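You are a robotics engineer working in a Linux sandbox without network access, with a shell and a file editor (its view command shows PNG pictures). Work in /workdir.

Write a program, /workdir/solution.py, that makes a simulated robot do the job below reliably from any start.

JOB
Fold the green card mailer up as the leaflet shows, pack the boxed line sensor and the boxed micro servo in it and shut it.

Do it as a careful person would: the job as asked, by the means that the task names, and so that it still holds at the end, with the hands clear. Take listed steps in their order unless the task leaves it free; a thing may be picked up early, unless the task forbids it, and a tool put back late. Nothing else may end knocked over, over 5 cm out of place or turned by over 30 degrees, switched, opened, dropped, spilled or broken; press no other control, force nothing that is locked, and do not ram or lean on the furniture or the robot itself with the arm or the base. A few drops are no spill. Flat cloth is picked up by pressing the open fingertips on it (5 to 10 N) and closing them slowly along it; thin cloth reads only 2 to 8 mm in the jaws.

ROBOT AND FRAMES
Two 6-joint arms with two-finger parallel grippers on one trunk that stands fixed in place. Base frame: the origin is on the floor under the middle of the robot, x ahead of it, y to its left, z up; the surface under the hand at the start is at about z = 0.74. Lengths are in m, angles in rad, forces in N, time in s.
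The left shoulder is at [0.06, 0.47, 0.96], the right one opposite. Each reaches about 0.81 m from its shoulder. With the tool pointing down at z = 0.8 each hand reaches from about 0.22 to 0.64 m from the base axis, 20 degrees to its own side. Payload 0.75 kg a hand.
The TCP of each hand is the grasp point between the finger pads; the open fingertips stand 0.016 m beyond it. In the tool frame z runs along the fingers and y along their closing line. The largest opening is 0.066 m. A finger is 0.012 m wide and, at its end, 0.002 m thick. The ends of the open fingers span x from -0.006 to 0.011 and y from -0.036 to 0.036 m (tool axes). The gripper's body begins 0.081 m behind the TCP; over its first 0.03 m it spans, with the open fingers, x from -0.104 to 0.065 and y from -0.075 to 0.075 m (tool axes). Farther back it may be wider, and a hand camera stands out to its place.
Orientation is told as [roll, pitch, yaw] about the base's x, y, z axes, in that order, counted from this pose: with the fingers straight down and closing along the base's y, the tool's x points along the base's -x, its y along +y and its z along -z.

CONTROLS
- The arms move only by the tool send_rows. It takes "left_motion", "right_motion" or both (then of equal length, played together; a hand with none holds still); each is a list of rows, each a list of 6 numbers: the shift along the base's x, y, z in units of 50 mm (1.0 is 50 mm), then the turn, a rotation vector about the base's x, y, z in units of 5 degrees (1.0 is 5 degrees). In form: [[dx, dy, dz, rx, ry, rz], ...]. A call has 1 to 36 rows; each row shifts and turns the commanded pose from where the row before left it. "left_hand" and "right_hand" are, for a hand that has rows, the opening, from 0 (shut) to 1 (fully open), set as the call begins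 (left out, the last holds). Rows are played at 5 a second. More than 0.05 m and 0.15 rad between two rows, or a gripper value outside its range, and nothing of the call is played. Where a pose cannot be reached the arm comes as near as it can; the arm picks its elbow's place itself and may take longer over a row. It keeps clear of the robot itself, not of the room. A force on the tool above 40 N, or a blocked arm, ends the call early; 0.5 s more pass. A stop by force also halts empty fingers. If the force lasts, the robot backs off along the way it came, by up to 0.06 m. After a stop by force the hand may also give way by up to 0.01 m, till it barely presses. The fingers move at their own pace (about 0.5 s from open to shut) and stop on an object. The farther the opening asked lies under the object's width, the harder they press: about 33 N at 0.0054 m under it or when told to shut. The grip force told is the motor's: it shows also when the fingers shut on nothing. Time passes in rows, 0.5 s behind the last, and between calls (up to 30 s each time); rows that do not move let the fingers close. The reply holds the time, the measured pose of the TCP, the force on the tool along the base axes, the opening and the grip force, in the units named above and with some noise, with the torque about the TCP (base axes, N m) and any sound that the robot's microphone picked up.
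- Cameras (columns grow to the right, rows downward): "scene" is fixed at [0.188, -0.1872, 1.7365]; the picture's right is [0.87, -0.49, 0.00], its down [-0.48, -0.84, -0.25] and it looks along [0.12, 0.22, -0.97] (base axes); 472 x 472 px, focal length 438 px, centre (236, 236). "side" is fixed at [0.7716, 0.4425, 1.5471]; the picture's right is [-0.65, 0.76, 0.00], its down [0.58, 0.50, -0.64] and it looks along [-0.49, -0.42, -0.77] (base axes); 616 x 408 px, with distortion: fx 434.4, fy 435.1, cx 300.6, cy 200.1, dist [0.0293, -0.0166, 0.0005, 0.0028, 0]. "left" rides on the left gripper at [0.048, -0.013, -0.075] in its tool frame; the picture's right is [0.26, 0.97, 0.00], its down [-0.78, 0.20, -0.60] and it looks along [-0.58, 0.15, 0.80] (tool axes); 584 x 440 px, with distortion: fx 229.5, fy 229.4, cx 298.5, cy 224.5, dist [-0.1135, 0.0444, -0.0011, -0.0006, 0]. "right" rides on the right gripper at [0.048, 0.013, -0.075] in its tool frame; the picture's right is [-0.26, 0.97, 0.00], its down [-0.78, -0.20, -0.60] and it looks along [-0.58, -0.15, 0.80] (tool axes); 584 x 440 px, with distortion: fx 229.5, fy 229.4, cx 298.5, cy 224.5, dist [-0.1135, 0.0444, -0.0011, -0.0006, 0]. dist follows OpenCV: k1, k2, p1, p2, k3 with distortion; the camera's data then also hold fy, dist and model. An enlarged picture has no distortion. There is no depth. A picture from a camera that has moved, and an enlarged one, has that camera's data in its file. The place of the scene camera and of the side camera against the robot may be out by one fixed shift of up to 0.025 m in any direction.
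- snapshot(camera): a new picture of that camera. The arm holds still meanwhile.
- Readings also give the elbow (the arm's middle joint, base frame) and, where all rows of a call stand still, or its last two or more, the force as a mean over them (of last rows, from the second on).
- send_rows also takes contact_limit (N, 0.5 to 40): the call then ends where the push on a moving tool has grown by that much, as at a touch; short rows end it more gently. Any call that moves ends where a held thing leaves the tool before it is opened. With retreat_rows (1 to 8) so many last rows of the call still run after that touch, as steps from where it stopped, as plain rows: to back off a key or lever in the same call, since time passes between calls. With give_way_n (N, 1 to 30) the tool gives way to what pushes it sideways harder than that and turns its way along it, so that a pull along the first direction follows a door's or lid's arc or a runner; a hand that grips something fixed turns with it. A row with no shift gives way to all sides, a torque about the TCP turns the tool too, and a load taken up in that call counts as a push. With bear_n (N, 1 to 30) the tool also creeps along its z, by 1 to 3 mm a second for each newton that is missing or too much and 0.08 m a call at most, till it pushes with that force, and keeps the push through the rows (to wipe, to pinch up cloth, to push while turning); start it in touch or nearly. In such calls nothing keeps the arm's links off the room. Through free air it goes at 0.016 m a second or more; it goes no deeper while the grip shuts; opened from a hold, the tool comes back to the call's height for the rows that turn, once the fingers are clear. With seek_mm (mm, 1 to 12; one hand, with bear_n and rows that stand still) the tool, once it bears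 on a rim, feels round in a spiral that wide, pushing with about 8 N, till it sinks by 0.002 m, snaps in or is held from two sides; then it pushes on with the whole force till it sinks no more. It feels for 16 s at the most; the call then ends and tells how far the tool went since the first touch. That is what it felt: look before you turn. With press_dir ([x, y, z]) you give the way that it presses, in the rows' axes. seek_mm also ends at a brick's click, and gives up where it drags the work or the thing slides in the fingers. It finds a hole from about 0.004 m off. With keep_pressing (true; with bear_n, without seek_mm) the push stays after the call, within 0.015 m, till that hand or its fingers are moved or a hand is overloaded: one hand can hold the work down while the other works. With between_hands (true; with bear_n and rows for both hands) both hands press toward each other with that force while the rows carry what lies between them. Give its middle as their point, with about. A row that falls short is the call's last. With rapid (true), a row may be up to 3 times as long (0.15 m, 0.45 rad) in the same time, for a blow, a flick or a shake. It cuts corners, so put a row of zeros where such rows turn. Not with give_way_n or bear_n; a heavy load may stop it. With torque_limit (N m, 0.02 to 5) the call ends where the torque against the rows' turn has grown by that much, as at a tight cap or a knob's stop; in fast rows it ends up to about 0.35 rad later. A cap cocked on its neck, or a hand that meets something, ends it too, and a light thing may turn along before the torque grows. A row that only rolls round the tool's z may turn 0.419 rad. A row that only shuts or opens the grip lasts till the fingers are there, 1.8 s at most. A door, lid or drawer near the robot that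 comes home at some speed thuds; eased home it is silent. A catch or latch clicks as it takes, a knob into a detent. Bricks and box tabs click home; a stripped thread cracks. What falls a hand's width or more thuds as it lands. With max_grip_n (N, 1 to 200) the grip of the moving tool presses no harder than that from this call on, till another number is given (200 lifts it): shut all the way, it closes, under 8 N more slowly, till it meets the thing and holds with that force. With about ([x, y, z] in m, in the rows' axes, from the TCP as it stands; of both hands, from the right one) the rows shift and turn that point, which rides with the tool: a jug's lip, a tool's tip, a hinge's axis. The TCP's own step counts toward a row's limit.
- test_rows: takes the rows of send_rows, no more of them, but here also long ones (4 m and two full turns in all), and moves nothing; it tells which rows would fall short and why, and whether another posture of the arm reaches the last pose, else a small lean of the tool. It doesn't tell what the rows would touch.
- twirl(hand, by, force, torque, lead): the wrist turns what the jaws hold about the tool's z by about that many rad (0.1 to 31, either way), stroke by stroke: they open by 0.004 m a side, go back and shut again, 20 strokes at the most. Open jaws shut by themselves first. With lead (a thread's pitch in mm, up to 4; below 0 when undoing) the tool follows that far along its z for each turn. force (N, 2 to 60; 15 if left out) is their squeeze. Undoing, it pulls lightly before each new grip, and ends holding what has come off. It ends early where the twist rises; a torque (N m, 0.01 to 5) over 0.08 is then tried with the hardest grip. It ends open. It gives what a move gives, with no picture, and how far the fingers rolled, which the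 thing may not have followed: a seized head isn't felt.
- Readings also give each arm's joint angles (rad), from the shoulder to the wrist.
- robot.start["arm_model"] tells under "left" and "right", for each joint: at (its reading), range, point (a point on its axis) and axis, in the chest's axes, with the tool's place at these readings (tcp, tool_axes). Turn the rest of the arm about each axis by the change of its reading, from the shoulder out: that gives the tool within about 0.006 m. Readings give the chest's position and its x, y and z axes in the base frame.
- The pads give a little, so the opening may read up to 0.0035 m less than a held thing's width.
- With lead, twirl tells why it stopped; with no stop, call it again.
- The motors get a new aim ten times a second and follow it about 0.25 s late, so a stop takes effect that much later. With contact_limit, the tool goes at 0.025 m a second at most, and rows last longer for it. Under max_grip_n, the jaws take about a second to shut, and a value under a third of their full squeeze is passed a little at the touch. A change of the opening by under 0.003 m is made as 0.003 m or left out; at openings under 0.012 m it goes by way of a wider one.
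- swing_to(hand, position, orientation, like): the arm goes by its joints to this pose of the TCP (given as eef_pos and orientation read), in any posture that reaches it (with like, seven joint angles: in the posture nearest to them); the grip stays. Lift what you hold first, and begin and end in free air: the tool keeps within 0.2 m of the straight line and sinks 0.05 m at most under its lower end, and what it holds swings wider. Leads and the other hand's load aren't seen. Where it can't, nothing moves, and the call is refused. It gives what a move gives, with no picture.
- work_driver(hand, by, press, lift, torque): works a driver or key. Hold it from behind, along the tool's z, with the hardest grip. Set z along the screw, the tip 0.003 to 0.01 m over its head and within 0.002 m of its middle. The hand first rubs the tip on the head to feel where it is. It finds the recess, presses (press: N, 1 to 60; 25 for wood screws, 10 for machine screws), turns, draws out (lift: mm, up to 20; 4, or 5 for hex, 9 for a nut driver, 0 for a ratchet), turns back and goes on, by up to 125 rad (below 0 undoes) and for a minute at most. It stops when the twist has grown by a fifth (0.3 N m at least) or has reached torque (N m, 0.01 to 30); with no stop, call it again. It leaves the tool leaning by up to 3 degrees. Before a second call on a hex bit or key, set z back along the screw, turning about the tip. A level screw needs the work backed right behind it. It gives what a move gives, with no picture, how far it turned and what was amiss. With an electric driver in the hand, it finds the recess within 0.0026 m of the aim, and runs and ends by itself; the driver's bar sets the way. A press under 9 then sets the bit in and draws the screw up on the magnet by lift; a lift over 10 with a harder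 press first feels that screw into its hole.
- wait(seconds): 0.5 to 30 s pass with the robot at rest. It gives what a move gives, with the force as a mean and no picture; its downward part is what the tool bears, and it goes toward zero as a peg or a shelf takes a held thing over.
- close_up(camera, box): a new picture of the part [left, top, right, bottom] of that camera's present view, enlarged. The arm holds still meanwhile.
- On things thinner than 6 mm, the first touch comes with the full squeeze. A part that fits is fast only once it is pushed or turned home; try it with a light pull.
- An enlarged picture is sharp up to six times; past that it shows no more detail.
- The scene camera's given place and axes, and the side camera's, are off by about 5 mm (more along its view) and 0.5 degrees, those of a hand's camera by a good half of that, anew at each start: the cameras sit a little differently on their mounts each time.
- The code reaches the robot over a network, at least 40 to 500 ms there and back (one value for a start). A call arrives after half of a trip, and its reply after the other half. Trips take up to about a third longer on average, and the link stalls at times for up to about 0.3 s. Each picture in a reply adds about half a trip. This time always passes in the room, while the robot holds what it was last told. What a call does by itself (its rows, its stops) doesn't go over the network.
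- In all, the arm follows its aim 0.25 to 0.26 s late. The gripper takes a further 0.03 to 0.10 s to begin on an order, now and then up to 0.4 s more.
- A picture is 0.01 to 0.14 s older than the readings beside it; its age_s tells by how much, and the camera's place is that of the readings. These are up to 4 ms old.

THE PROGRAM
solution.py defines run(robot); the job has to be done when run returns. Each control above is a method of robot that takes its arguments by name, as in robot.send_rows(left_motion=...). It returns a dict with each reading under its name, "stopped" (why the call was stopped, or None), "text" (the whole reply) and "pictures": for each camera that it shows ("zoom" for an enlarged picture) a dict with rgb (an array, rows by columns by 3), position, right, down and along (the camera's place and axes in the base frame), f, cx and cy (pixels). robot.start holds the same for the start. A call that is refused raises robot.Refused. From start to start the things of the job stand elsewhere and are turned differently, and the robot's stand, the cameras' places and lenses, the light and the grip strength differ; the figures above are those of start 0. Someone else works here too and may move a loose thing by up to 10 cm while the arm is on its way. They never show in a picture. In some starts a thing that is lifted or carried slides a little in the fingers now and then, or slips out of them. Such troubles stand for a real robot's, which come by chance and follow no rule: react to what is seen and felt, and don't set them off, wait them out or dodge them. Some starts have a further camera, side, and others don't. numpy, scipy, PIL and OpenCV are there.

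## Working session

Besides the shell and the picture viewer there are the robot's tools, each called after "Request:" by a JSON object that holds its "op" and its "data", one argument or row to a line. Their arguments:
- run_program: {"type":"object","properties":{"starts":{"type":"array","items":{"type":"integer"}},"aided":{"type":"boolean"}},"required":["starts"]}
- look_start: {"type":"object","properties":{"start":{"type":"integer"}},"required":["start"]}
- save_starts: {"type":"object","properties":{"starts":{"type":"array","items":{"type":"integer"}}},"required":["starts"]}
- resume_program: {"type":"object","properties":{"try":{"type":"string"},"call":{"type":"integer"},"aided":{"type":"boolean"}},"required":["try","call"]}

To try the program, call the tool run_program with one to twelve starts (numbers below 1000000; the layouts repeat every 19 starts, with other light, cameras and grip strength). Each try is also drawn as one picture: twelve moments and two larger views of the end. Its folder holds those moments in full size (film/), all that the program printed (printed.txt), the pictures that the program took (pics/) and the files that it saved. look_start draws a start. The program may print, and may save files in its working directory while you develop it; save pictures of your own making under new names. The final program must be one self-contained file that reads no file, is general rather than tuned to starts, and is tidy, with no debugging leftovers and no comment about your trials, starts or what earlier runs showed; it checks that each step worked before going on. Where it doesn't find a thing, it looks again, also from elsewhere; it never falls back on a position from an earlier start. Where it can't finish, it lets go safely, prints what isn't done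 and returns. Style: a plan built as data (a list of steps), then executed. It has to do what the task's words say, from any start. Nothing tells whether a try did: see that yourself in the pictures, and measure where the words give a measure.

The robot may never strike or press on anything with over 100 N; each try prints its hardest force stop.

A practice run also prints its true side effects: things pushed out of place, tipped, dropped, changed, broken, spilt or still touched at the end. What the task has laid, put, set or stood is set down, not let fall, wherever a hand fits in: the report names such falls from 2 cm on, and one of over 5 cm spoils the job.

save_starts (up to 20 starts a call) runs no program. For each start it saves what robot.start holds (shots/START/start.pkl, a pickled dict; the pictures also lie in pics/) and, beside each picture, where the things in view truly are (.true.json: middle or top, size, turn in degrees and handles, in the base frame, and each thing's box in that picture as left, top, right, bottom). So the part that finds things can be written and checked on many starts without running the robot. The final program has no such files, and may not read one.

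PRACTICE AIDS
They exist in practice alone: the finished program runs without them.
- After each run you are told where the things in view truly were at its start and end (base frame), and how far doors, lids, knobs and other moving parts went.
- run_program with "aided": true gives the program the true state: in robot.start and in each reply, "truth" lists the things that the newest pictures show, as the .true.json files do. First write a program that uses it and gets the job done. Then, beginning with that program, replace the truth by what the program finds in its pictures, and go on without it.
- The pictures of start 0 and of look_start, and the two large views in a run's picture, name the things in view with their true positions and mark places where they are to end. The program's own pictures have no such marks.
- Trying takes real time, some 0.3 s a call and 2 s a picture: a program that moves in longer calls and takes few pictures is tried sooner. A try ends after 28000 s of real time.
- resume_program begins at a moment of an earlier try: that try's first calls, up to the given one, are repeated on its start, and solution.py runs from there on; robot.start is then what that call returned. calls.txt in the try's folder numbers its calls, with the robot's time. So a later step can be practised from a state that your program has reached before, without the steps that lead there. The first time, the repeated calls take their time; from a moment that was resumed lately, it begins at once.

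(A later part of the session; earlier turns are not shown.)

```bash
cd /workdir; wc -l f/*.py
```

```text
  143 f/a_base.py
  116 f/b_model.py
  270 f/c_vision.py
  191 f/d_motion.py
  105 f/dev.py
   63 f/dry.py
  226 f/e_job.py
    3 f/ed.py
  489 f/g_moves.py
  128 f/h_plan.py
   36 f/margins.py
   21 f/t_cal.py
   34 f/t_look.py
 1825 total
```

```bash
cd /workdir/f; cat g_moves.py
```

```text
# ---------------------------------------------------------------------------------------------------- manoeuvres

FRONT_HINGE, BACK_HINGE = np.array([-54, 0, HALF_CARD]), np.array([54.1, 0, HALF_CARD])
SIDE_HINGE, WALL_HEIGHT, LID_LENGTH = np.array([0, 93.3, HALF_CARD]), 59, 104.4
ON_FLAP = leaning(0, -33, 180)
ON_FLOOR = leaning(-14, -17, 270)
INTO_TRAY = leaning(-14, 0, 270)


def pad(point, axes, finger, gap, push=(0, 0, 0)):
    """The waypoint that puts the tip of one finger (+1 or -1 along the tool's y) at the point."""
    return Waypoint(np.array(point, float) - finger * gap / 2 * axes[:, 1], axes, push)


def on_arc(hinge, flat, angle, radius, behind=0.0, raised=Z):
    """A point just behind a panel that has turned from the direction flat towards raised, and its direction."""
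    c, s = cos_sin(angle)
    return hinge + radius * (c * flat + s * raised) + behind * (s * flat - c * raised), c * flat + s * raised


def sweep(waypoint_at, start, end, count=4):
    return [waypoint_at(*values) for values in np.linspace(start, end, count + 1)[1:]]


def pin(u, v, axes, force):
    """Set the fingertips on flat card, then press."""
    return [((u, v, 5), axes), ((u, v, 5), axes, (0, 0, -force))]


def raise_wing(site):
    """Roll a wing up by friction on one finger pad, to get a handle on the blank."""
    hinge, length, force = np.array([177, 81.85, HALF_CARD]), 50.45, (10, 12, 8)[site.attempt % 3]
    axes, on_lid, start = leaning(0, 14, 90), leaning(-25, -22, 90), max(site.bend('wing'), 0)
    edge, outward = on_arc(hinge, V, start, length, 1.5 if start < 8 else 5)

    def beside(out, up, push=(0, 0, 0)):
        return pad(edge + out * V + up * Z, axes, 1, FULL_GAP, push)

    def rolled(angle, squeeze, dip=0):
        point, direction = on_arc(hinge, V, angle, length - 0.6 * dip, 1.2 if start < 8 else 4)
        return pad(point, leaning(-dip, 14, 90), 1, FULL_GAP, -squeeze * direction)

    site.approach([beside(3, 87)], [((174, -45, 80), on_lid)], FULL_GAP, 0)
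    site.move(100, [beside(3, 15)], [((174, -45, 18), on_lid)], trim=True, rest=1)
    site.move(100, [beside(3, 7)], [((174, -45, 10), on_lid)], trim=True, rest=1)
    site.move(30, [beside(3, 0, -4 * Z * (start < 8))], pin(174, -45, on_lid, 24), rest=1)
    braced = ((174, -45, 5), on_lid, (0, force / 2, -24))
    site.move(20, [beside(0, 0, -force * outward - 2 * Z)], [braced], rest=1)
    lift = [rolled(angle, force) for angle in range(10, 51, 10) if angle > start]
    site.move(40, lift + [rolled(62, 7, 3), rolled(75, 4, 6), rolled(90, 2, 8), rolled(104, 0.5, 10)],
              [braced] * len(lift) + pin(174, -45, on_lid, 20)[1:], rest=1)
    site.move(100, [pad((174, 100, 58), axes, 1, FULL_GAP), pad((160, 130, 66), axes, 1, FULL_GAP), ((130, 180, 110), axes)],
              [((174, -45, 8), on_lid), ((174, -45, 50), on_lid), ((150, -90, 90), on_lid)])


def on_wing(front, back, wing, slew=0, depth=28):
    """The hand on the wing, with the blank turned up about the front crease and the lid about the back crease."""
    point, axes = on_panel('left wing', {'back': back, 'left wing': wing}, (180, 81.85 + depth, 0),
                           turn(Z, -slew) @ frame(-V, Z))
    tilt = turn(V, -front)
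    return Waypoint(FRONT_HINGE + tilt @ (point - FRONT_HINGE), tilt @ axes)


def cranking(hinge, front, back, wing, slew, pull, drive):
    tip, axes, _ = on_wing(front, back, wing, slew)
    outward = unit((tip - hinge) * (1, 0, 1))
    return Waypoint(tip, axes, pull * outward + drive * np.cross(outward, V))


def crease_walls(site):
    """With the wing as a handle, crank the blank about the front crease and then about the back crease."""
    wing, on_front, on_base = min(44, site.bend('wing')), leaning(0, -40, 180), leaning(-28, -14, 180)
    front, back = partial(cranking, FRONT_HINGE), partial(cranking, BACK_HINGE, 0)
    far = on_wing(0, 0, wing, 0, 90)
    site.approach([far._replace(tip=far.tip + 20 * Z)], [((-76, -60, 110), on_front), ((-76, 0, 45), on_front)], 27, 0)
    site.move(150, [on_wing(0, 0, wing, 0, 66)], [((-76, 0, 14), on_front)], trim=True, rest=1)
    site.move(60, [on_wing(0, 0, wing)], pin(-76, 0, on_front, 22), rest=1)
    site.move(100, [on_wing(0, 0, wing)], gap=0, rest=3)
    if not 0.5 < site.arm.gap < 5:
        raise Setback('the wing is not between the fingers')
    site.move(100, sweep(front, (0, 0, wing, 0, 0, 0), (25, 12, 25, 0, 2, 1)))
    site.move(150, sweep(front, (25, 12, 25, 0, 2, 1), (70, 10, 15, 0, 3, 1)), rest=2)
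    site.move(150, sweep(front, (70, 10, 15, 0, 3, 1), (30, 8, 25, 0, 0, 0)))
    site.move(100, [on_wing(30, 8, 25)] * 2 + sweep(on_wing, (30, 8, 25), (0, 8, 30), 3),
              [((-76, 0, 8), on_front), ((-76, -15, 50), on_front), ((-50, -30, 60), leaning(-8, -8, 180)),
               ((-18, -40, 50), on_base), ((-18, -40, 14), on_base)], rest=1)
    site.move(50, hold=pin(-18, -40, on_base, 24), rest=1)
    site.move(100, sweep(back, (8, 30, 0, 0, 0), (28, 25, 4, 3, 1.5), 2) + sweep(back, (28, 25, 4, 3, 1.5), (55, 18, 10, 3, 1), 3))
    site.move(100, sweep(back, (55, 18, 10, 3, 1), (110, 10, 24, 2, 1.2), 5), rest=1)
    site.move(100, sweep(back, (110, 10, 24, 2, 1.2), (110, -20, 24, 2, 1.2), 3), rest=1)  # straightens the wing again
    site.rig.wait(3)
    site.move(120, sweep(back, (110, -20, 24, 2, 1.2), (95, 3, 20, 1, 0.5), 2) + sweep(back, (95, 3, 20, 1, 0.5), (60, 3, 15, 0, 0)))
    site.move(100, [on_wing(0, 60, 3, 15)], gap=33, rest=2)
    site.move(150, [on_wing(0, 60, 3, 15, 80), on_wing(0, 60, 3, 15, 120)],
              [((-18, -40, 10), on_base), ((-25, -70, 70), on_base)])


def behind_lid(angle, radius, v, rise, lean, twist):
    """Shut fingers that reach in from the side and lie against the outside of the back wall or the lid."""
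    up = on_arc(0, U, angle - twist, 0)[1]
    out = np.cross(V, up)
    (c, s), (c2, s2) = cos_sin(rise), cos_sin(lean)
    return Waypoint(on_arc(BACK_HINGE + v * V, U, angle, radius, 3)[0], frame(-(c2 * (c * V + s * up) + s2 * out), -out))


def set_back_wall(site):
    """Push the back wall far past upright and hold it there, so that it springs back to upright."""
    start = np.clip(site.bend('back') - 5, 40, 74)
    pressing = behind_lid(140, 52, 45, 50, 15, 50).axes

    def on_wall(angle, radius, force=0):
        return Waypoint(on_arc(BACK_HINGE + 45 * V, U, angle, radius, 3.5)[0], pressing, force * np.array([-0.3, 0, -1]))

    site.approach([behind_lid(start, 125, 215, 26, 7, 0)], [((0, -190, 60), ON_FLAP)], 0, FULL_GAP)
    site.move(150, [behind_lid(start - 2, 115, 165, 26, 7, 0)], [((0, -182, 14), ON_FLAP)], trim=True, rest=1)
    site.move(100, [behind_lid(start - 1, 112, 120, 26, 7, 0), behind_lid(start, 112, 68, 26, 7, 0)],
              pin(0, -182, ON_FLAP, 16), rest=1)
    site.move(100, sweep(behind_lid, (start, 112, 68, 26, 7, 0), (105, 110, 50, 35, 20, 15), 5)
              + sweep(behind_lid, (105, 110, 50, 35, 20, 15), (128, 105, 45, 45, 15, 35), 3), rest=1)
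    site.move(80, [on_wall(131, 80), on_wall(135, 52, 2)], rest=1)
    site.move(40, [on_wall(142, 52, 6), on_wall(152, 52, 14)], rest=2)
    site.rig.wait(12)
    site.move(100, [on_wall(138, 52, 2), on_wall(128, 75), behind_lid(112, 105, 50, 38, 20, 20)]
              + sweep(behind_lid, (112, 105, 50, 38, 20, 20), (76, 105, 55, 25, 12, 0), 3))
    site.move(150, [behind_lid(76, 105, 170, 25, 12, 0), behind_lid(76, 115, 215, 25, 12, 0)],
              [((0, -182, 8), ON_FLAP), ((0, -190, 60), ON_FLAP)])


def set_front_wall(site):
    """The same for the front wall, with the pad of one finger."""
    gap, v, upright, start, on_flap = 50, -55, leaning(0, 12, 180), site.bend('front'), leaning(0, -40, 180)
    before = np.array([-62 - WALL_HEIGHT * cos_sin(start)[0], v, 12 if start < 50 else 30])

    def on_wall(angle, du, down=0, inward=0, radius=50):
        point = on_arc(FRONT_HINGE + v * V, -U, angle, radius, 1.5)[0]
        return pad(point, leaning(du, 16, 180), 1, gap, (inward, 0, -down))

    site.approach([((-50, 150, 130), leaning(0, 20, 180)), pad(before * (1, 1, 0) + (0, 40, 95), upright, 1, gap)],
                  [((0, -180, 60), on_flap)], gap, FULL_GAP)
    site.move(100, [pad(before + 45 * Z, upright, 1, gap)], [((0, -166, 14), on_flap)], trim=True, rest=1)
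    site.move(100, [pad(before + 20 * Z, upright, 1, gap), pad(before, upright, 1, gap)], pin(0, -166, on_flap, 19), rest=1)
    rising = [before + 9 * U, (-95, v, 26), (-78, v, 42)] if start < 50 else []
    site.move(50, [pad(point, upright, 1, gap) for point in rising] + [on_wall(90, -8, 0, 2.5)], rest=1)
    site.job.follow({'front': 85})
    site.move(50, [on_wall(110, -12, 1, 2.5), on_wall(130, -16, 2.5, 2), on_wall(142, -20, 6, 2), on_wall(152, -20, 14, 4)], rest=2)
    site.rig.wait(12)
    site.move(100, sweep(on_wall, (150, -20), (80, -8)) + [on_wall(82, -8, radius=90), ((-70, 40, 120), leaning(-11, 16, 180))],
              pin(0, -166, on_flap, 19)[1:] * 4 + [((0, -166, 8), on_flap), ((-15, -205, 70), on_flap)])


def set_ear(end, site):
    """Bend an ear far inwards with the slanted fingertips, low down so that its wall stays upright."""
    name, sign, on_floor = f'left {end} ear', 1 if end == 'back' else -1, INTO_TRAY
    angles = (-62, -25, 10, 45, 75, 100, 125, 150)
    leans = (-10, -12, -18, -25, -31, -31, -31, -31) if end == 'back' else (-4, -9, -12, -10, -6, -2, 2, 4)

    def on_ear(angle, force=0.0):
        axes = leaning(np.interp(angle, angles, leans), np.interp(angle, (-25, 45), (54, 48)) if end == 'back' else 48, 30)
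        wall = np.interp(angle, (75, 150), (88, 84))
        point, panel = on_panel(name, {end: wall, name: angle}, (sign * 67, 127.9, 0))
        behind = -panel[:, 2]
        margin = HALF_CARD + 4.85 * abs(behind @ axes[:, 0]) + 1.3 * abs(behind @ axes[:, 1])
        return Waypoint(point + margin * behind, axes, -force * behind)

    start = np.clip(site.bend(f'{end} ear') - 30, -62, 50)
    first = on_ear(start)
    clear = first.tip + (20, 3, 0) if end == 'back' else first.tip + (-5, 10, 0)
    outside = clear + (sign * 8, 45, 8)
    site.approach([(outside + (0, 25, 50), first.axes)],
                  [((-30, -170, 130), leaning(-10, -10, 240)), ((-12, -35, 90), on_floor)], 0, 50)
    site.move(120, [(outside, first.axes)], [((-2, -35, 14), on_floor)], trim=True, rest=1)
    site.move(60, [(clear, first.axes)], pin(-2, -35, on_floor, 20))
    site.move(60, [first] + [on_ear(angle, 0.7) for angle in angles if angle > start + 10], rest=1)
    site.make_up(on_ear(150, 0.7))
    site.rig.wait(10)
    last = on_ear(98)
    site.move(80, [on_ear(120), last, (last.tip + 35 * V, last.axes)])
    site.move(150, [((0, 150, 40), leaning(-10, 48, 30)), ((-10, 190, 80), leaning(-10, 48, 30))],
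              [((-2, -35, 8), on_floor), ((-12, -42, 95), on_floor), ((-28, -100, 150), on_floor)])


def nudge_front_wall(site):
    """Folding the ears lets the front wall sink outwards a little: push it upright again."""
    axes = leaning(-11, 28, 90)
    site.approach([((-70, 150, 150), axes), ((-88, 60, 85), axes)],
                  [((-30, -170, 160), leaning(-10, -10, 240)), ((-8, -38, 100), INTO_TRAY)], 0, 40)
    site.move(120, [((-84, 55, 48), axes)], [((2, -38, 14), INTO_TRAY)], trim=True, rest=1)
    site.move(60, hold=pin(2, -38, INTO_TRAY, 15))
    site.move(40, [((-59, 55, 48), axes, U)], rest=3)
    site.move(150, [((-75, 55, 50), axes), ((-80, 70, 100), axes), ((-70, 160, 160), axes)],
              [((2, -38, 14), INTO_TRAY), ((-12, -45, 100), INTO_TRAY), ((-25, -110, 160), INTO_TRAY)])


def raise_side(site):
    """Get a fingertip under a side flap, lift it upright, and break the crease at the top of the outer wall."""
    edge, force, axes, steep = 216.9, (6, 8, 5)[site.attempt % 3], leaning(0, 14, 270), leaning(-12, 24, 270)

    def at(v, z, push=(0, 0, 0)):
        return pad((0, v, z), axes, -1, FULL_GAP, push)

    def braced(side_push, down=22):
        return [((0, -33, 5), ON_FLOOR, (0, side_push, -down))]

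    def under(angle, radius, inward, drive, du=0, dv=14, gap=FULL_GAP):
        point, direction = on_arc(SIDE_HINGE, V, angle, radius, 1.5)
        return pad(point, leaning(du, dv, 270), -1, gap, drive * np.cross(U, direction) - inward * direction)

    def above_top(angle, drive):
        point, direction = on_arc(SIDE_HINGE + WALL_HEIGHT * Z, V, 90 + angle, 29, 1.5)
        return pad(point, steep, -1, 50, drive * np.cross(U, direction))

    site.approach([((-10, 210, 150), leaning(-5, 10, 280)), at(edge + 3, 57)],
                  [((-20, -170, 170), leaning(-10, -10, 260)), ((-14, -33, 95), ON_FLOOR)], FULL_GAP, 0)
    site.move(100, [at(edge + 3, 15)], [((0, -33, 18), ON_FLOOR)], trim=True, rest=1)
    site.move(100, [at(edge + 3, 7)], [((0, -33, 10), ON_FLOOR)], trim=True, rest=1)
    site.move(30, [at(edge + 3, 0, (0, 0, -4))], pin(0, -33, ON_FLOOR, 22), rest=1)
    site.move(20, [at(edge, 0, (0, -force, -2))], braced(force / 2), rest=1)
    site.move(20, [at(edge - 1.5, 15, (0, -force, 0))], rest=4)
    site.move(40, [at(edge + 6, 15), at(edge + 5, 5), at(edge + 3, 0, (0, 0, -3))], braced(0), rest=1)
    site.move(20, [at(edge - 2, 0, (0, -2.5, -1))], rest=1)
    site.move(40, [under(5, 121, 2.5, 1), under(15, 120, 2.5, 1.3), under(25, 119, 2, 1.3), under(35, 118, 1, 1)], rest=1)
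    site.move(100, [under(50, 112, 0, 0.5, -4), under(65, 104, 0, 0.5, -8, 16), under(80, 95, 0, 1, -12, 20, 60),
                    under(90, 90, 0, 1.5, -12, 24, 50)], gap=50, rest=1)
    site.move(40, [above_top(10, 3), above_top(25, 5)], braced(3), rest=1)
    site.move(40, [above_top(40, 4), above_top(55, 3)], braced(1), rest=1)
    site.move(120, [above_top(20, 0), under(80, 105, 0, 0, -12, 20, 50), under(62, 135, 0, 0, -12, 18, 50),
                    pad((-3, 165, 140), leaning(-14, 18, 270), 1, 48)], braced(0, 16))
    site.move(150, [((-20, 230, 170), leaning(-8, 10, 290))],
              [((0, -33, 8), ON_FLOOR), ((-14, -40, 100), ON_FLOOR), ((-25, -110, 160), ON_FLOOR)])


def roll_side(site):
    """Roll the inner wall over the ears with one finger, then squeeze the double wall between both. The tabs reach
    their slots only if the ears lie low, so the other hand holds the back wall upright meanwhile."""
    axes, on_lid = INTO_TRAY, leaning(28, -50, 330)
    curled = np.clip(site.bend('top') + site.bend('inner') - 35, 0, 70) / 4
    overhead = [((-20, -170, 170), leaning(-10, -10, 260)), ((-14, -33, 95), ON_FLOOR)]
    round_the_wing = [((10, -210, 170), leaning(0, -40, 320)), ((105, -185, 125), on_lid), ((108, -78, 85), on_lid)]

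    def inner_finger(v, z, dv, gap=48):
        return pad((-3, v, z), leaning(-14, dv, 270), 1, gap)

    site.approach([((-10, 230, 170), leaning(-8, 12, 280)), inner_finger(182, 130, 18)], overhead, 48, 0)
    site.move(150, [inner_finger(182, 88 - curled, 19)], [((0, -33, 14), ON_FLOOR)], trim=True, rest=1)
    site.move(50, hold=pin(0, -33, ON_FLOOR, 16))
    site.move(70, [inner_finger(143, 90 - curled, 22), inner_finger(108, 96 - 1.2 * curled, 20),
                   inner_finger(77, 90 - curled, 16)], rest=1)
    site.move(50, [inner_finger(60, 80 - curled / 2, 12), inner_finger(52, 68, 7)], rest=1)
    site.move(120, hold=[((0, -33, 8), ON_FLOOR), ((-12, -42, 80), ON_FLOOR), ((-15, -100, 140), ON_FLOOR)])
    site.move(200, hold=round_the_wing[:2], by_joints=True)
    site.move(120, hold=round_the_wing[2:], trim=True, rest=1)
    site.move(50, hold=[((62, -78, 85), on_lid)], rest=2)
    site.move(50, [inner_finger(52, 46, 2)], rest=1)
    site.move(50, [inner_finger(58, 28, 0, 38)], gap=38, rest=1)
    site.move(40, [((-3, 82, 26), axes, (0, 0, -1)), ((-3, 83, 10), axes, (0, 0, -3))], gap=27, rest=2)
    for _ in range(3):
        site.move(50, [((-3, 88, 9), axes, (0, 0, -1))], gap=0, rest=5)
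        if site.arm.gap < 12:
            break
        site.move(50, [((-3, 84, 8), axes, (0, 0, -3))], gap=24, rest=2)
    site.move(150, hold=round_the_wing[:0:-1])
    site.move(200, hold=round_the_wing[:1] + overhead[:1] + [((-14, -45, 110), ON_FLOOR)], by_joints=True)
    site.move(120, hold=[((0, -40, 14), ON_FLOOR)])
    site.move(50, hold=pin(0, -40, ON_FLOOR, 12))
    site.move(50, [((-3, 90, 12), axes)], gap=30, rest=2)
    site.move(50, [((-3, 104, 20), leaning(-14, 5, 270))], gap=FULL_GAP, rest=1)
    site.move(100, [((-18, 108, 100), leaning(-14, 8, 270)), ((-20, 170, 150), leaning(-14, 8, 280))])
    site.move(150, hold=[((0, -40, 8), ON_FLOOR), ((-14, -45, 100), ON_FLOOR), ((-25, -110, 160), ON_FLOOR)])


def seat_tabs(site):
    """Press on top of the double wall until its two tabs click into the base."""
    axes, u, heard = leaning(-14, 6, 0), (0, -28, 24)[site.attempt % 3], site.rig.clicks
    site.approach([((u - 12, 110, 110), axes)], gap=0)
    site.move(100, [((u - 2, 86, 72), axes)], trim=True, rest=1)
    site.move(30, [((u, 86, 62), axes), ((u, 86, 62), axes, (0, 0, -18))], rest=2)
    site.move(100, [((u, 86, 66), axes), ((u - 15, 110, 120), axes)])
    site.job.clicks[site.hand] += site.rig.clicks - heard


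def grasp_axes(hand, pose):
    """Closing across the part, whichever way round is easier on the wrist."""
    def strain(axes):
        joints = joints_for(hand, np.r_[pose[:2], 90], axes)
        return np.inf if joints is None else abs(joints[5] + 0.9)

    return min((turn(Z, pose[2] + half) @ INTO_TRAY for half in (0, 180)), key=strain)


def pick_up(job, part):
    """Find a part, look at it again from close by, and grip it. Returns the hand and the part's pose."""
    rig, pose = job.rig, job.locate(part)
    hand = 'left' if pose[1] > 0 else 'right'
    for _ in range(3):
        axes = grasp_axes(hand, pose)
        rig.move({hand: [(np.r_[pose[:2], 75] + 62 * axes[:, 0], axes)]}, 220, {hand: FULL_GAP}, rest=1, by_joints=True)
        guess, pose = pose, find_part(rig.look(hand), part, pose, 110)
        if pose is None:
            raise Setback(f'the {part.name} is no longer there')
        if np.linalg.norm((pose - guess)[:2]) < 15:
            break
    job.parts[part], axes = pose, grasp_axes(hand, pose)
    rig.move({hand: [(np.r_[pose[:2], 45], axes), (np.r_[pose[:2], 30], axes)]}, 120, trim=True, rest=1)
    rig.move({hand: [(np.r_[pose[:2], 6], axes)]}, 50, rest=1)
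    rig.move({hand: [(np.r_[pose[:2], 6], axes)]}, 50, {hand: 0}, rest=5, max_grip_n=25)
    if abs(rig.arms[hand].gap - part.size[1] + 1) > 3.5:
        raise Setback(f'the {part.name} is not between the fingers')
    return hand, pose


def put_down(rig, hand, part, point, axes):
    rig.move({hand: [(point + 8 * Z, axes, -Z)]}, 60, rest=2, carrying=True)
    rig.move({hand: [(point + 9 * Z, axes)]}, 60, {hand: part.size[1] + 10}, rest=2, max_grip_n=200)
    rig.move({hand: [(point + 45 * Z, axes)]}, 120)


def set_aside(part, site):
    """Carry a part, just above the bench, out of the way of the flaps and the hands."""
    hand, pose = pick_up(site.job, part)
    axes, place = site.rig.arms[hand].pose()[1], np.array([np.clip(pose[0], 370, 400), 375 * SIGN[hand], 0])
    site.rig.move({hand: [(np.r_[pose[:2], 15], axes), (place + 15 * Z, axes)]}, 100, carrying=True)
    put_down(site.rig, hand, part, place - 3 * Z, axes)
    site.job.locate(part)


def pack(part, site):
    """Lay a part in its half of the tray, lengthwise from front to back."""
    job, rig = site.job, site.rig
    hand, pose = pick_up(job, part)
    site, v, axes = Site(job, hand, 0), part.berth * SIGN[hand], INTO_TRAY
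    gripped = rig.arms[hand].pose()[1]
    rig.move({hand: [(np.r_[pose[:2], 95], gripped)]}, 120, carrying=True)
    site.move(150, [((-15, 160, 100), axes), ((-10, v, 100), axes), ((0, v, 80), axes)], trim=True, rest=1, carrying=True)
    site.move(60, [((4, v, 40), axes)], carrying=True)
    berth = site.place(((5, v, 0), axes), hand)
    put_down(rig, hand, part, berth.tip, berth.axes)
    site.move(150, [((-12, v, 100), axes), ((-30, 160, 140), axes)])


def set_wing(site):
    """Push a wing of the upright lid round with one finger, then squeeze it against the lid between both."""
    job, gap, on_floor = site.job, 60, leaning(-14, -14, 270)
    lane = SIGN[site.hand] * job.lane() + 4
    start, drive = site.bend('wing'), 3 if site.bend('wing') < 20 else 1

    def side_on(slew):
        return turn(Z, slew) @ leaning(0, 54, 0)

    def on_wing_at(angle, slew, force=0.0, u=58, radius=39):
        point, direction = on_arc(np.array([u, 81.85, 112]), V, angle, radius, 1.5, -U)
        return pad(point, side_on(slew), -1, gap, force * np.cross(Z, direction))

    site.approach([((60, 230, 150), side_on(0)), ((110, 210, 125), side_on(0))],
                  [((-40, -190, 150), leaning(-10, -10, 240)), ((-24, lane, 100), on_floor)], gap, 0)
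    site.move(120, [pad((100, 165, 112), side_on(0), -1, gap)], [((-2, lane, 28), on_floor)], trim=True, rest=1)
    site.move(50, [on_wing_at(-25, -8, 0, 68)], pin(-2, lane, on_floor, 20))
    site.move(40, [on_wing_at(0, -6, 0.5), on_wing_at(25, 0, drive, 52)], rest=int(start < 20))
    site.move(60, [on_wing_at(50, 0, 1, 52), on_wing_at(75, 0, 1, 54), on_wing_at(100, -4, 1), on_wing_at(132, -10, 1, 60, 40)], rest=1)
    corner = np.array([55, 49, 112])
    site.move(50, [(corner + (4, 2, 0), side_on(-10))], gap=40, rest=1)
    site.move(50, [(corner, side_on(-10))], gap=23, rest=2)
    site.rig.wait(10)
    site.move(80, [(corner, side_on(-10))], gap=50, rest=1)
    site.move(80, [(corner + (-10, 75, 10), side_on(-10))])
    site.move(150, [((20, 160, 130), side_on(-10)), ((-10, 200, 140), side_on(-10))],
              [((-2, lane, 8), on_floor), ((-26, lane, 95), on_floor), ((-60, -60, 120), on_floor)])


LID_HINGE = on_arc(BACK_HINGE, U, 85, WALL_HEIGHT)[0]
ON_LEDGE = leaning(8, -42, 90)
TO_LEDGE = [((-30, -220, 150), leaning(0, -30, 150)), ((0, -125, 100), ON_LEDGE)]
OFF_LEDGE = [((0, -92, 64), ON_LEDGE), ((0, -130, 110), ON_LEDGE)]


def over_lid(tip_forward):
    return turn(V, -tip_forward) @ leaning(0, np.interp(tip_forward, (0, 30), (31, 8)), 0)


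def hold_ledge(site, work):
    """Pin the tray by the top of its far side wall, clear of the lid's way."""
    site.move(100, work, [((0, -99, 72), ON_LEDGE)], trim=True, rest=1)
    site.move(20, hold=[((0, -93, 65), ON_LEDGE), ((0, -91, 63), ON_LEDGE), ((0, -91, 60), ON_LEDGE, (0, 1, -18))], rest=2)


def crease_tuck(site):
    """Take the tuck flap in the fork of the fingers from above and turn it forwards."""
    crease = on_arc(LID_HINGE, -U, 98, LID_LENGTH)[0]
    edge = on_panel('tuck', site.job.fold, (271, 0, 0))[0]

    def fork(angle, radius=12):
        return Waypoint(on_arc(crease, Z, max(angle - 8, 0), radius, 0, -U)[0], over_lid(angle))

    site.approach([((-20, 170, 250), over_lid(15)), (edge + (0, 10, 40), over_lid(0))], TO_LEDGE, 60, 9)
    hold_ledge(site, [(edge + 14 * Z, over_lid(0))])
    site.move(80, [fork(0)])
    site.move(50, [fork(0), fork(12), fork(40)], gap=7, rest=1)
    site.move(80, [fork(65), fork(88)], rest=3)
    site.move(100, [fork(65), fork(40)])
    site.move(100, [fork(40, 70)], gap=24, rest=1)
    site.move(150, [fork(40, 85), ((-20, 150, 240), over_lid(20))], OFF_LEDGE)


def shut_lid(site):
    """Grip the corner of lid and tuck flap, swing it down so that the flap goes in behind the front wall, and press."""
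    gap, wide, bent = 40, 62, 116

    def on_tuck(angle, radius, force=0.0, lid=0):
        axes = over_lid(np.interp(angle, (20, 65), (10, 0)))
        point, panel = on_panel('tuck', {'back': 85, 'lid': lid, 'tuck': angle}, (217.4 + radius, 0, -HALF_CARD))
        return pad(point - 2 * np.cross(V, axes[:, 1]), axes, -1, wide, force * panel[:, 2])

    def on_corner(ajar, tip_forward, push):
        axes, (corner, along_lid) = over_lid(tip_forward), on_arc(LID_HINGE, -U, ajar, LID_LENGTH)
        along_tuck, across = on_arc(0, -U, ajar - bent, 0)[1], axes[:, 1]
        out_of_lid, out_of_tuck = np.cross(V, along_lid), np.cross(V, along_tuck)
        reach = gap * across - HALF_CARD * (out_of_lid - out_of_tuck)
        down_lid = np.linalg.solve(np.column_stack([-along_lid, -along_tuck])[[0, 2]], reach[[0, 2]])[0]
        return pad(corner - down_lid * along_lid + HALF_CARD * out_of_lid - 2 * np.cross(V, across), axes, 1, gap, push)

    def on_lid(ajar, radius, tip_forward, force):
        point, along_lid = on_arc(LID_HINGE, -U, ajar, radius, -3.5)
        return pad(point, over_lid(tip_forward), 1, gap, -force * np.cross(V, along_lid))

    start = site.bend('tuck')
    site.approach([((-20, 170, 250), over_lid(15)), ((45, 10, 255), over_lid(10))], TO_LEDGE, wide, 9)
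    hold_ledge(site, [on_tuck(start - 25, 52)])
    site.move(50, [on_tuck(start, 42), on_tuck(65, 42, 1.5, 3), on_tuck(90, 42, 2, 5), on_tuck(106, 42, 2, 5)], rest=1)
    site.move(50, [on_corner(86, 0, (0, 0, -2))], gap=gap, rest=1)
    site.move(50, [on_corner(70, 0, (-1, 0, -3)), on_corner(55, 6, (-0.5, 0, -3.5)), on_corner(40, 20, (0, 0, -3)),
                   on_corner(30, 29, (0.5, 0, -3)), on_corner(20, 36, (0.5, 0, -3))], rest=1)
    site.move(50, [on_corner(14, 38, (0.5, 0, -3))], rest=1)
    site.move(50, [on_lid(12, 80, 10, 2)], rest=1)
    site.move(50, [on_lid(6, 84, 3, 2.5), on_lid(0, 86, 0, 6)], rest=1)
    site.rig.wait(12)
    site.move(80, [((-50, 0, 70), over_lid(0)), ((-50, 40, 130), over_lid(0))], rest=2)
    site.move(100, hold=OFF_LEDGE)


def drag_blank(job, goal):
    """Slide the blank with the fingertips of both hands pressed on panels that lie flat."""
    spots = [(0, 182)]
    if max(job.fold['back'], job.fold['left wing']) < 15:
        spots += [(40, 135), (85, 110), (165, 70)]
    stages = np.linspace(job.pose, goal, 5)

    def track(hand, spot):
        return np.array([turn(Z, pose[2]) @ (spot[0], SIGN[hand] * spot[1], 5) + (*pose[:2], 0) for pose in stages])

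    def comfort(pair):
        left, right = (track(hand, spot) for hand, spot in zip(HANDS, pair))
        x = np.r_[left[:, 0], right[:, 0]]
        return min(x.min() - 270, 540 - x.max(), (left - right)[:, 1].min() - 190, 50) + 0.1 * (pair[0][1] + pair[1][1])

    pair = max(((a, b) for a in spots for b in spots), key=comfort)
    paths = {}
    for hand, spot in zip(HANDS, pair):
        points, axes = track(hand, spot), mirrored((Z, leaning(-6, 25, 0)), hand).axes
        push = 3 * unit(points[-1] - points[0] + 1e-6) - 7 * Z
        paths[hand] = [Waypoint(point, turn(Z, pose[2] - stages[2][2]) @ axes, push) for point, pose in zip(points, stages)]

    def at(stage, height, push=0 * Z):
        return {hand: [(path[stage].tip + height * Z, path[stage].axes, push)] for hand, path in paths.items()}

    job.rig.move(at(0, 75), 200, dict.fromkeys(HANDS, 0), by_joints=True)
    job.glance()
    job.rig.move(at(0, 9), 100, trim=True, rest=1)
    job.rig.move(at(0, 0), 50)
    job.rig.move(at(0, 0, -7 * Z), 50)
    job.rig.move({hand: path[1:] for hand, path in paths.items()}, 50, rest=2)
    job.pose = np.array(goal, float)
    job.rig.move(at(-1, 3), 50)
    job.rig.move(at(-1, 75), 120)


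def carry_tray(job, goal):
    """Slide the tray by its front wall."""
    site, axes = Site(job, None, 0), leaning(-6, 14, 0)
    point = on_arc(FRONT_HINGE + 22 * V, -U, job.fold['front'], 25)[0]
    site.approach([((-60, 150, 170), axes), (point + (-8, 18, 75), axes)], gap=30)
    site.move(100, [(point + (-4, 10, 45), axes)], trim=True, rest=1)
    site.move(80, [(point, axes)])
    site.move(80, [(point, axes)], gap=0, rest=3)
    stages = np.linspace(job.pose, goal, 4)[1:]
    for job.pose in stages:
        site.move(80, [(point + Z, axes)])
    site.move(80, [(point, axes)], gap=30, rest=2)
    site.move(120, [(point + (-8, 18, 75), axes), ((-60, 150, 170), axes)])
```

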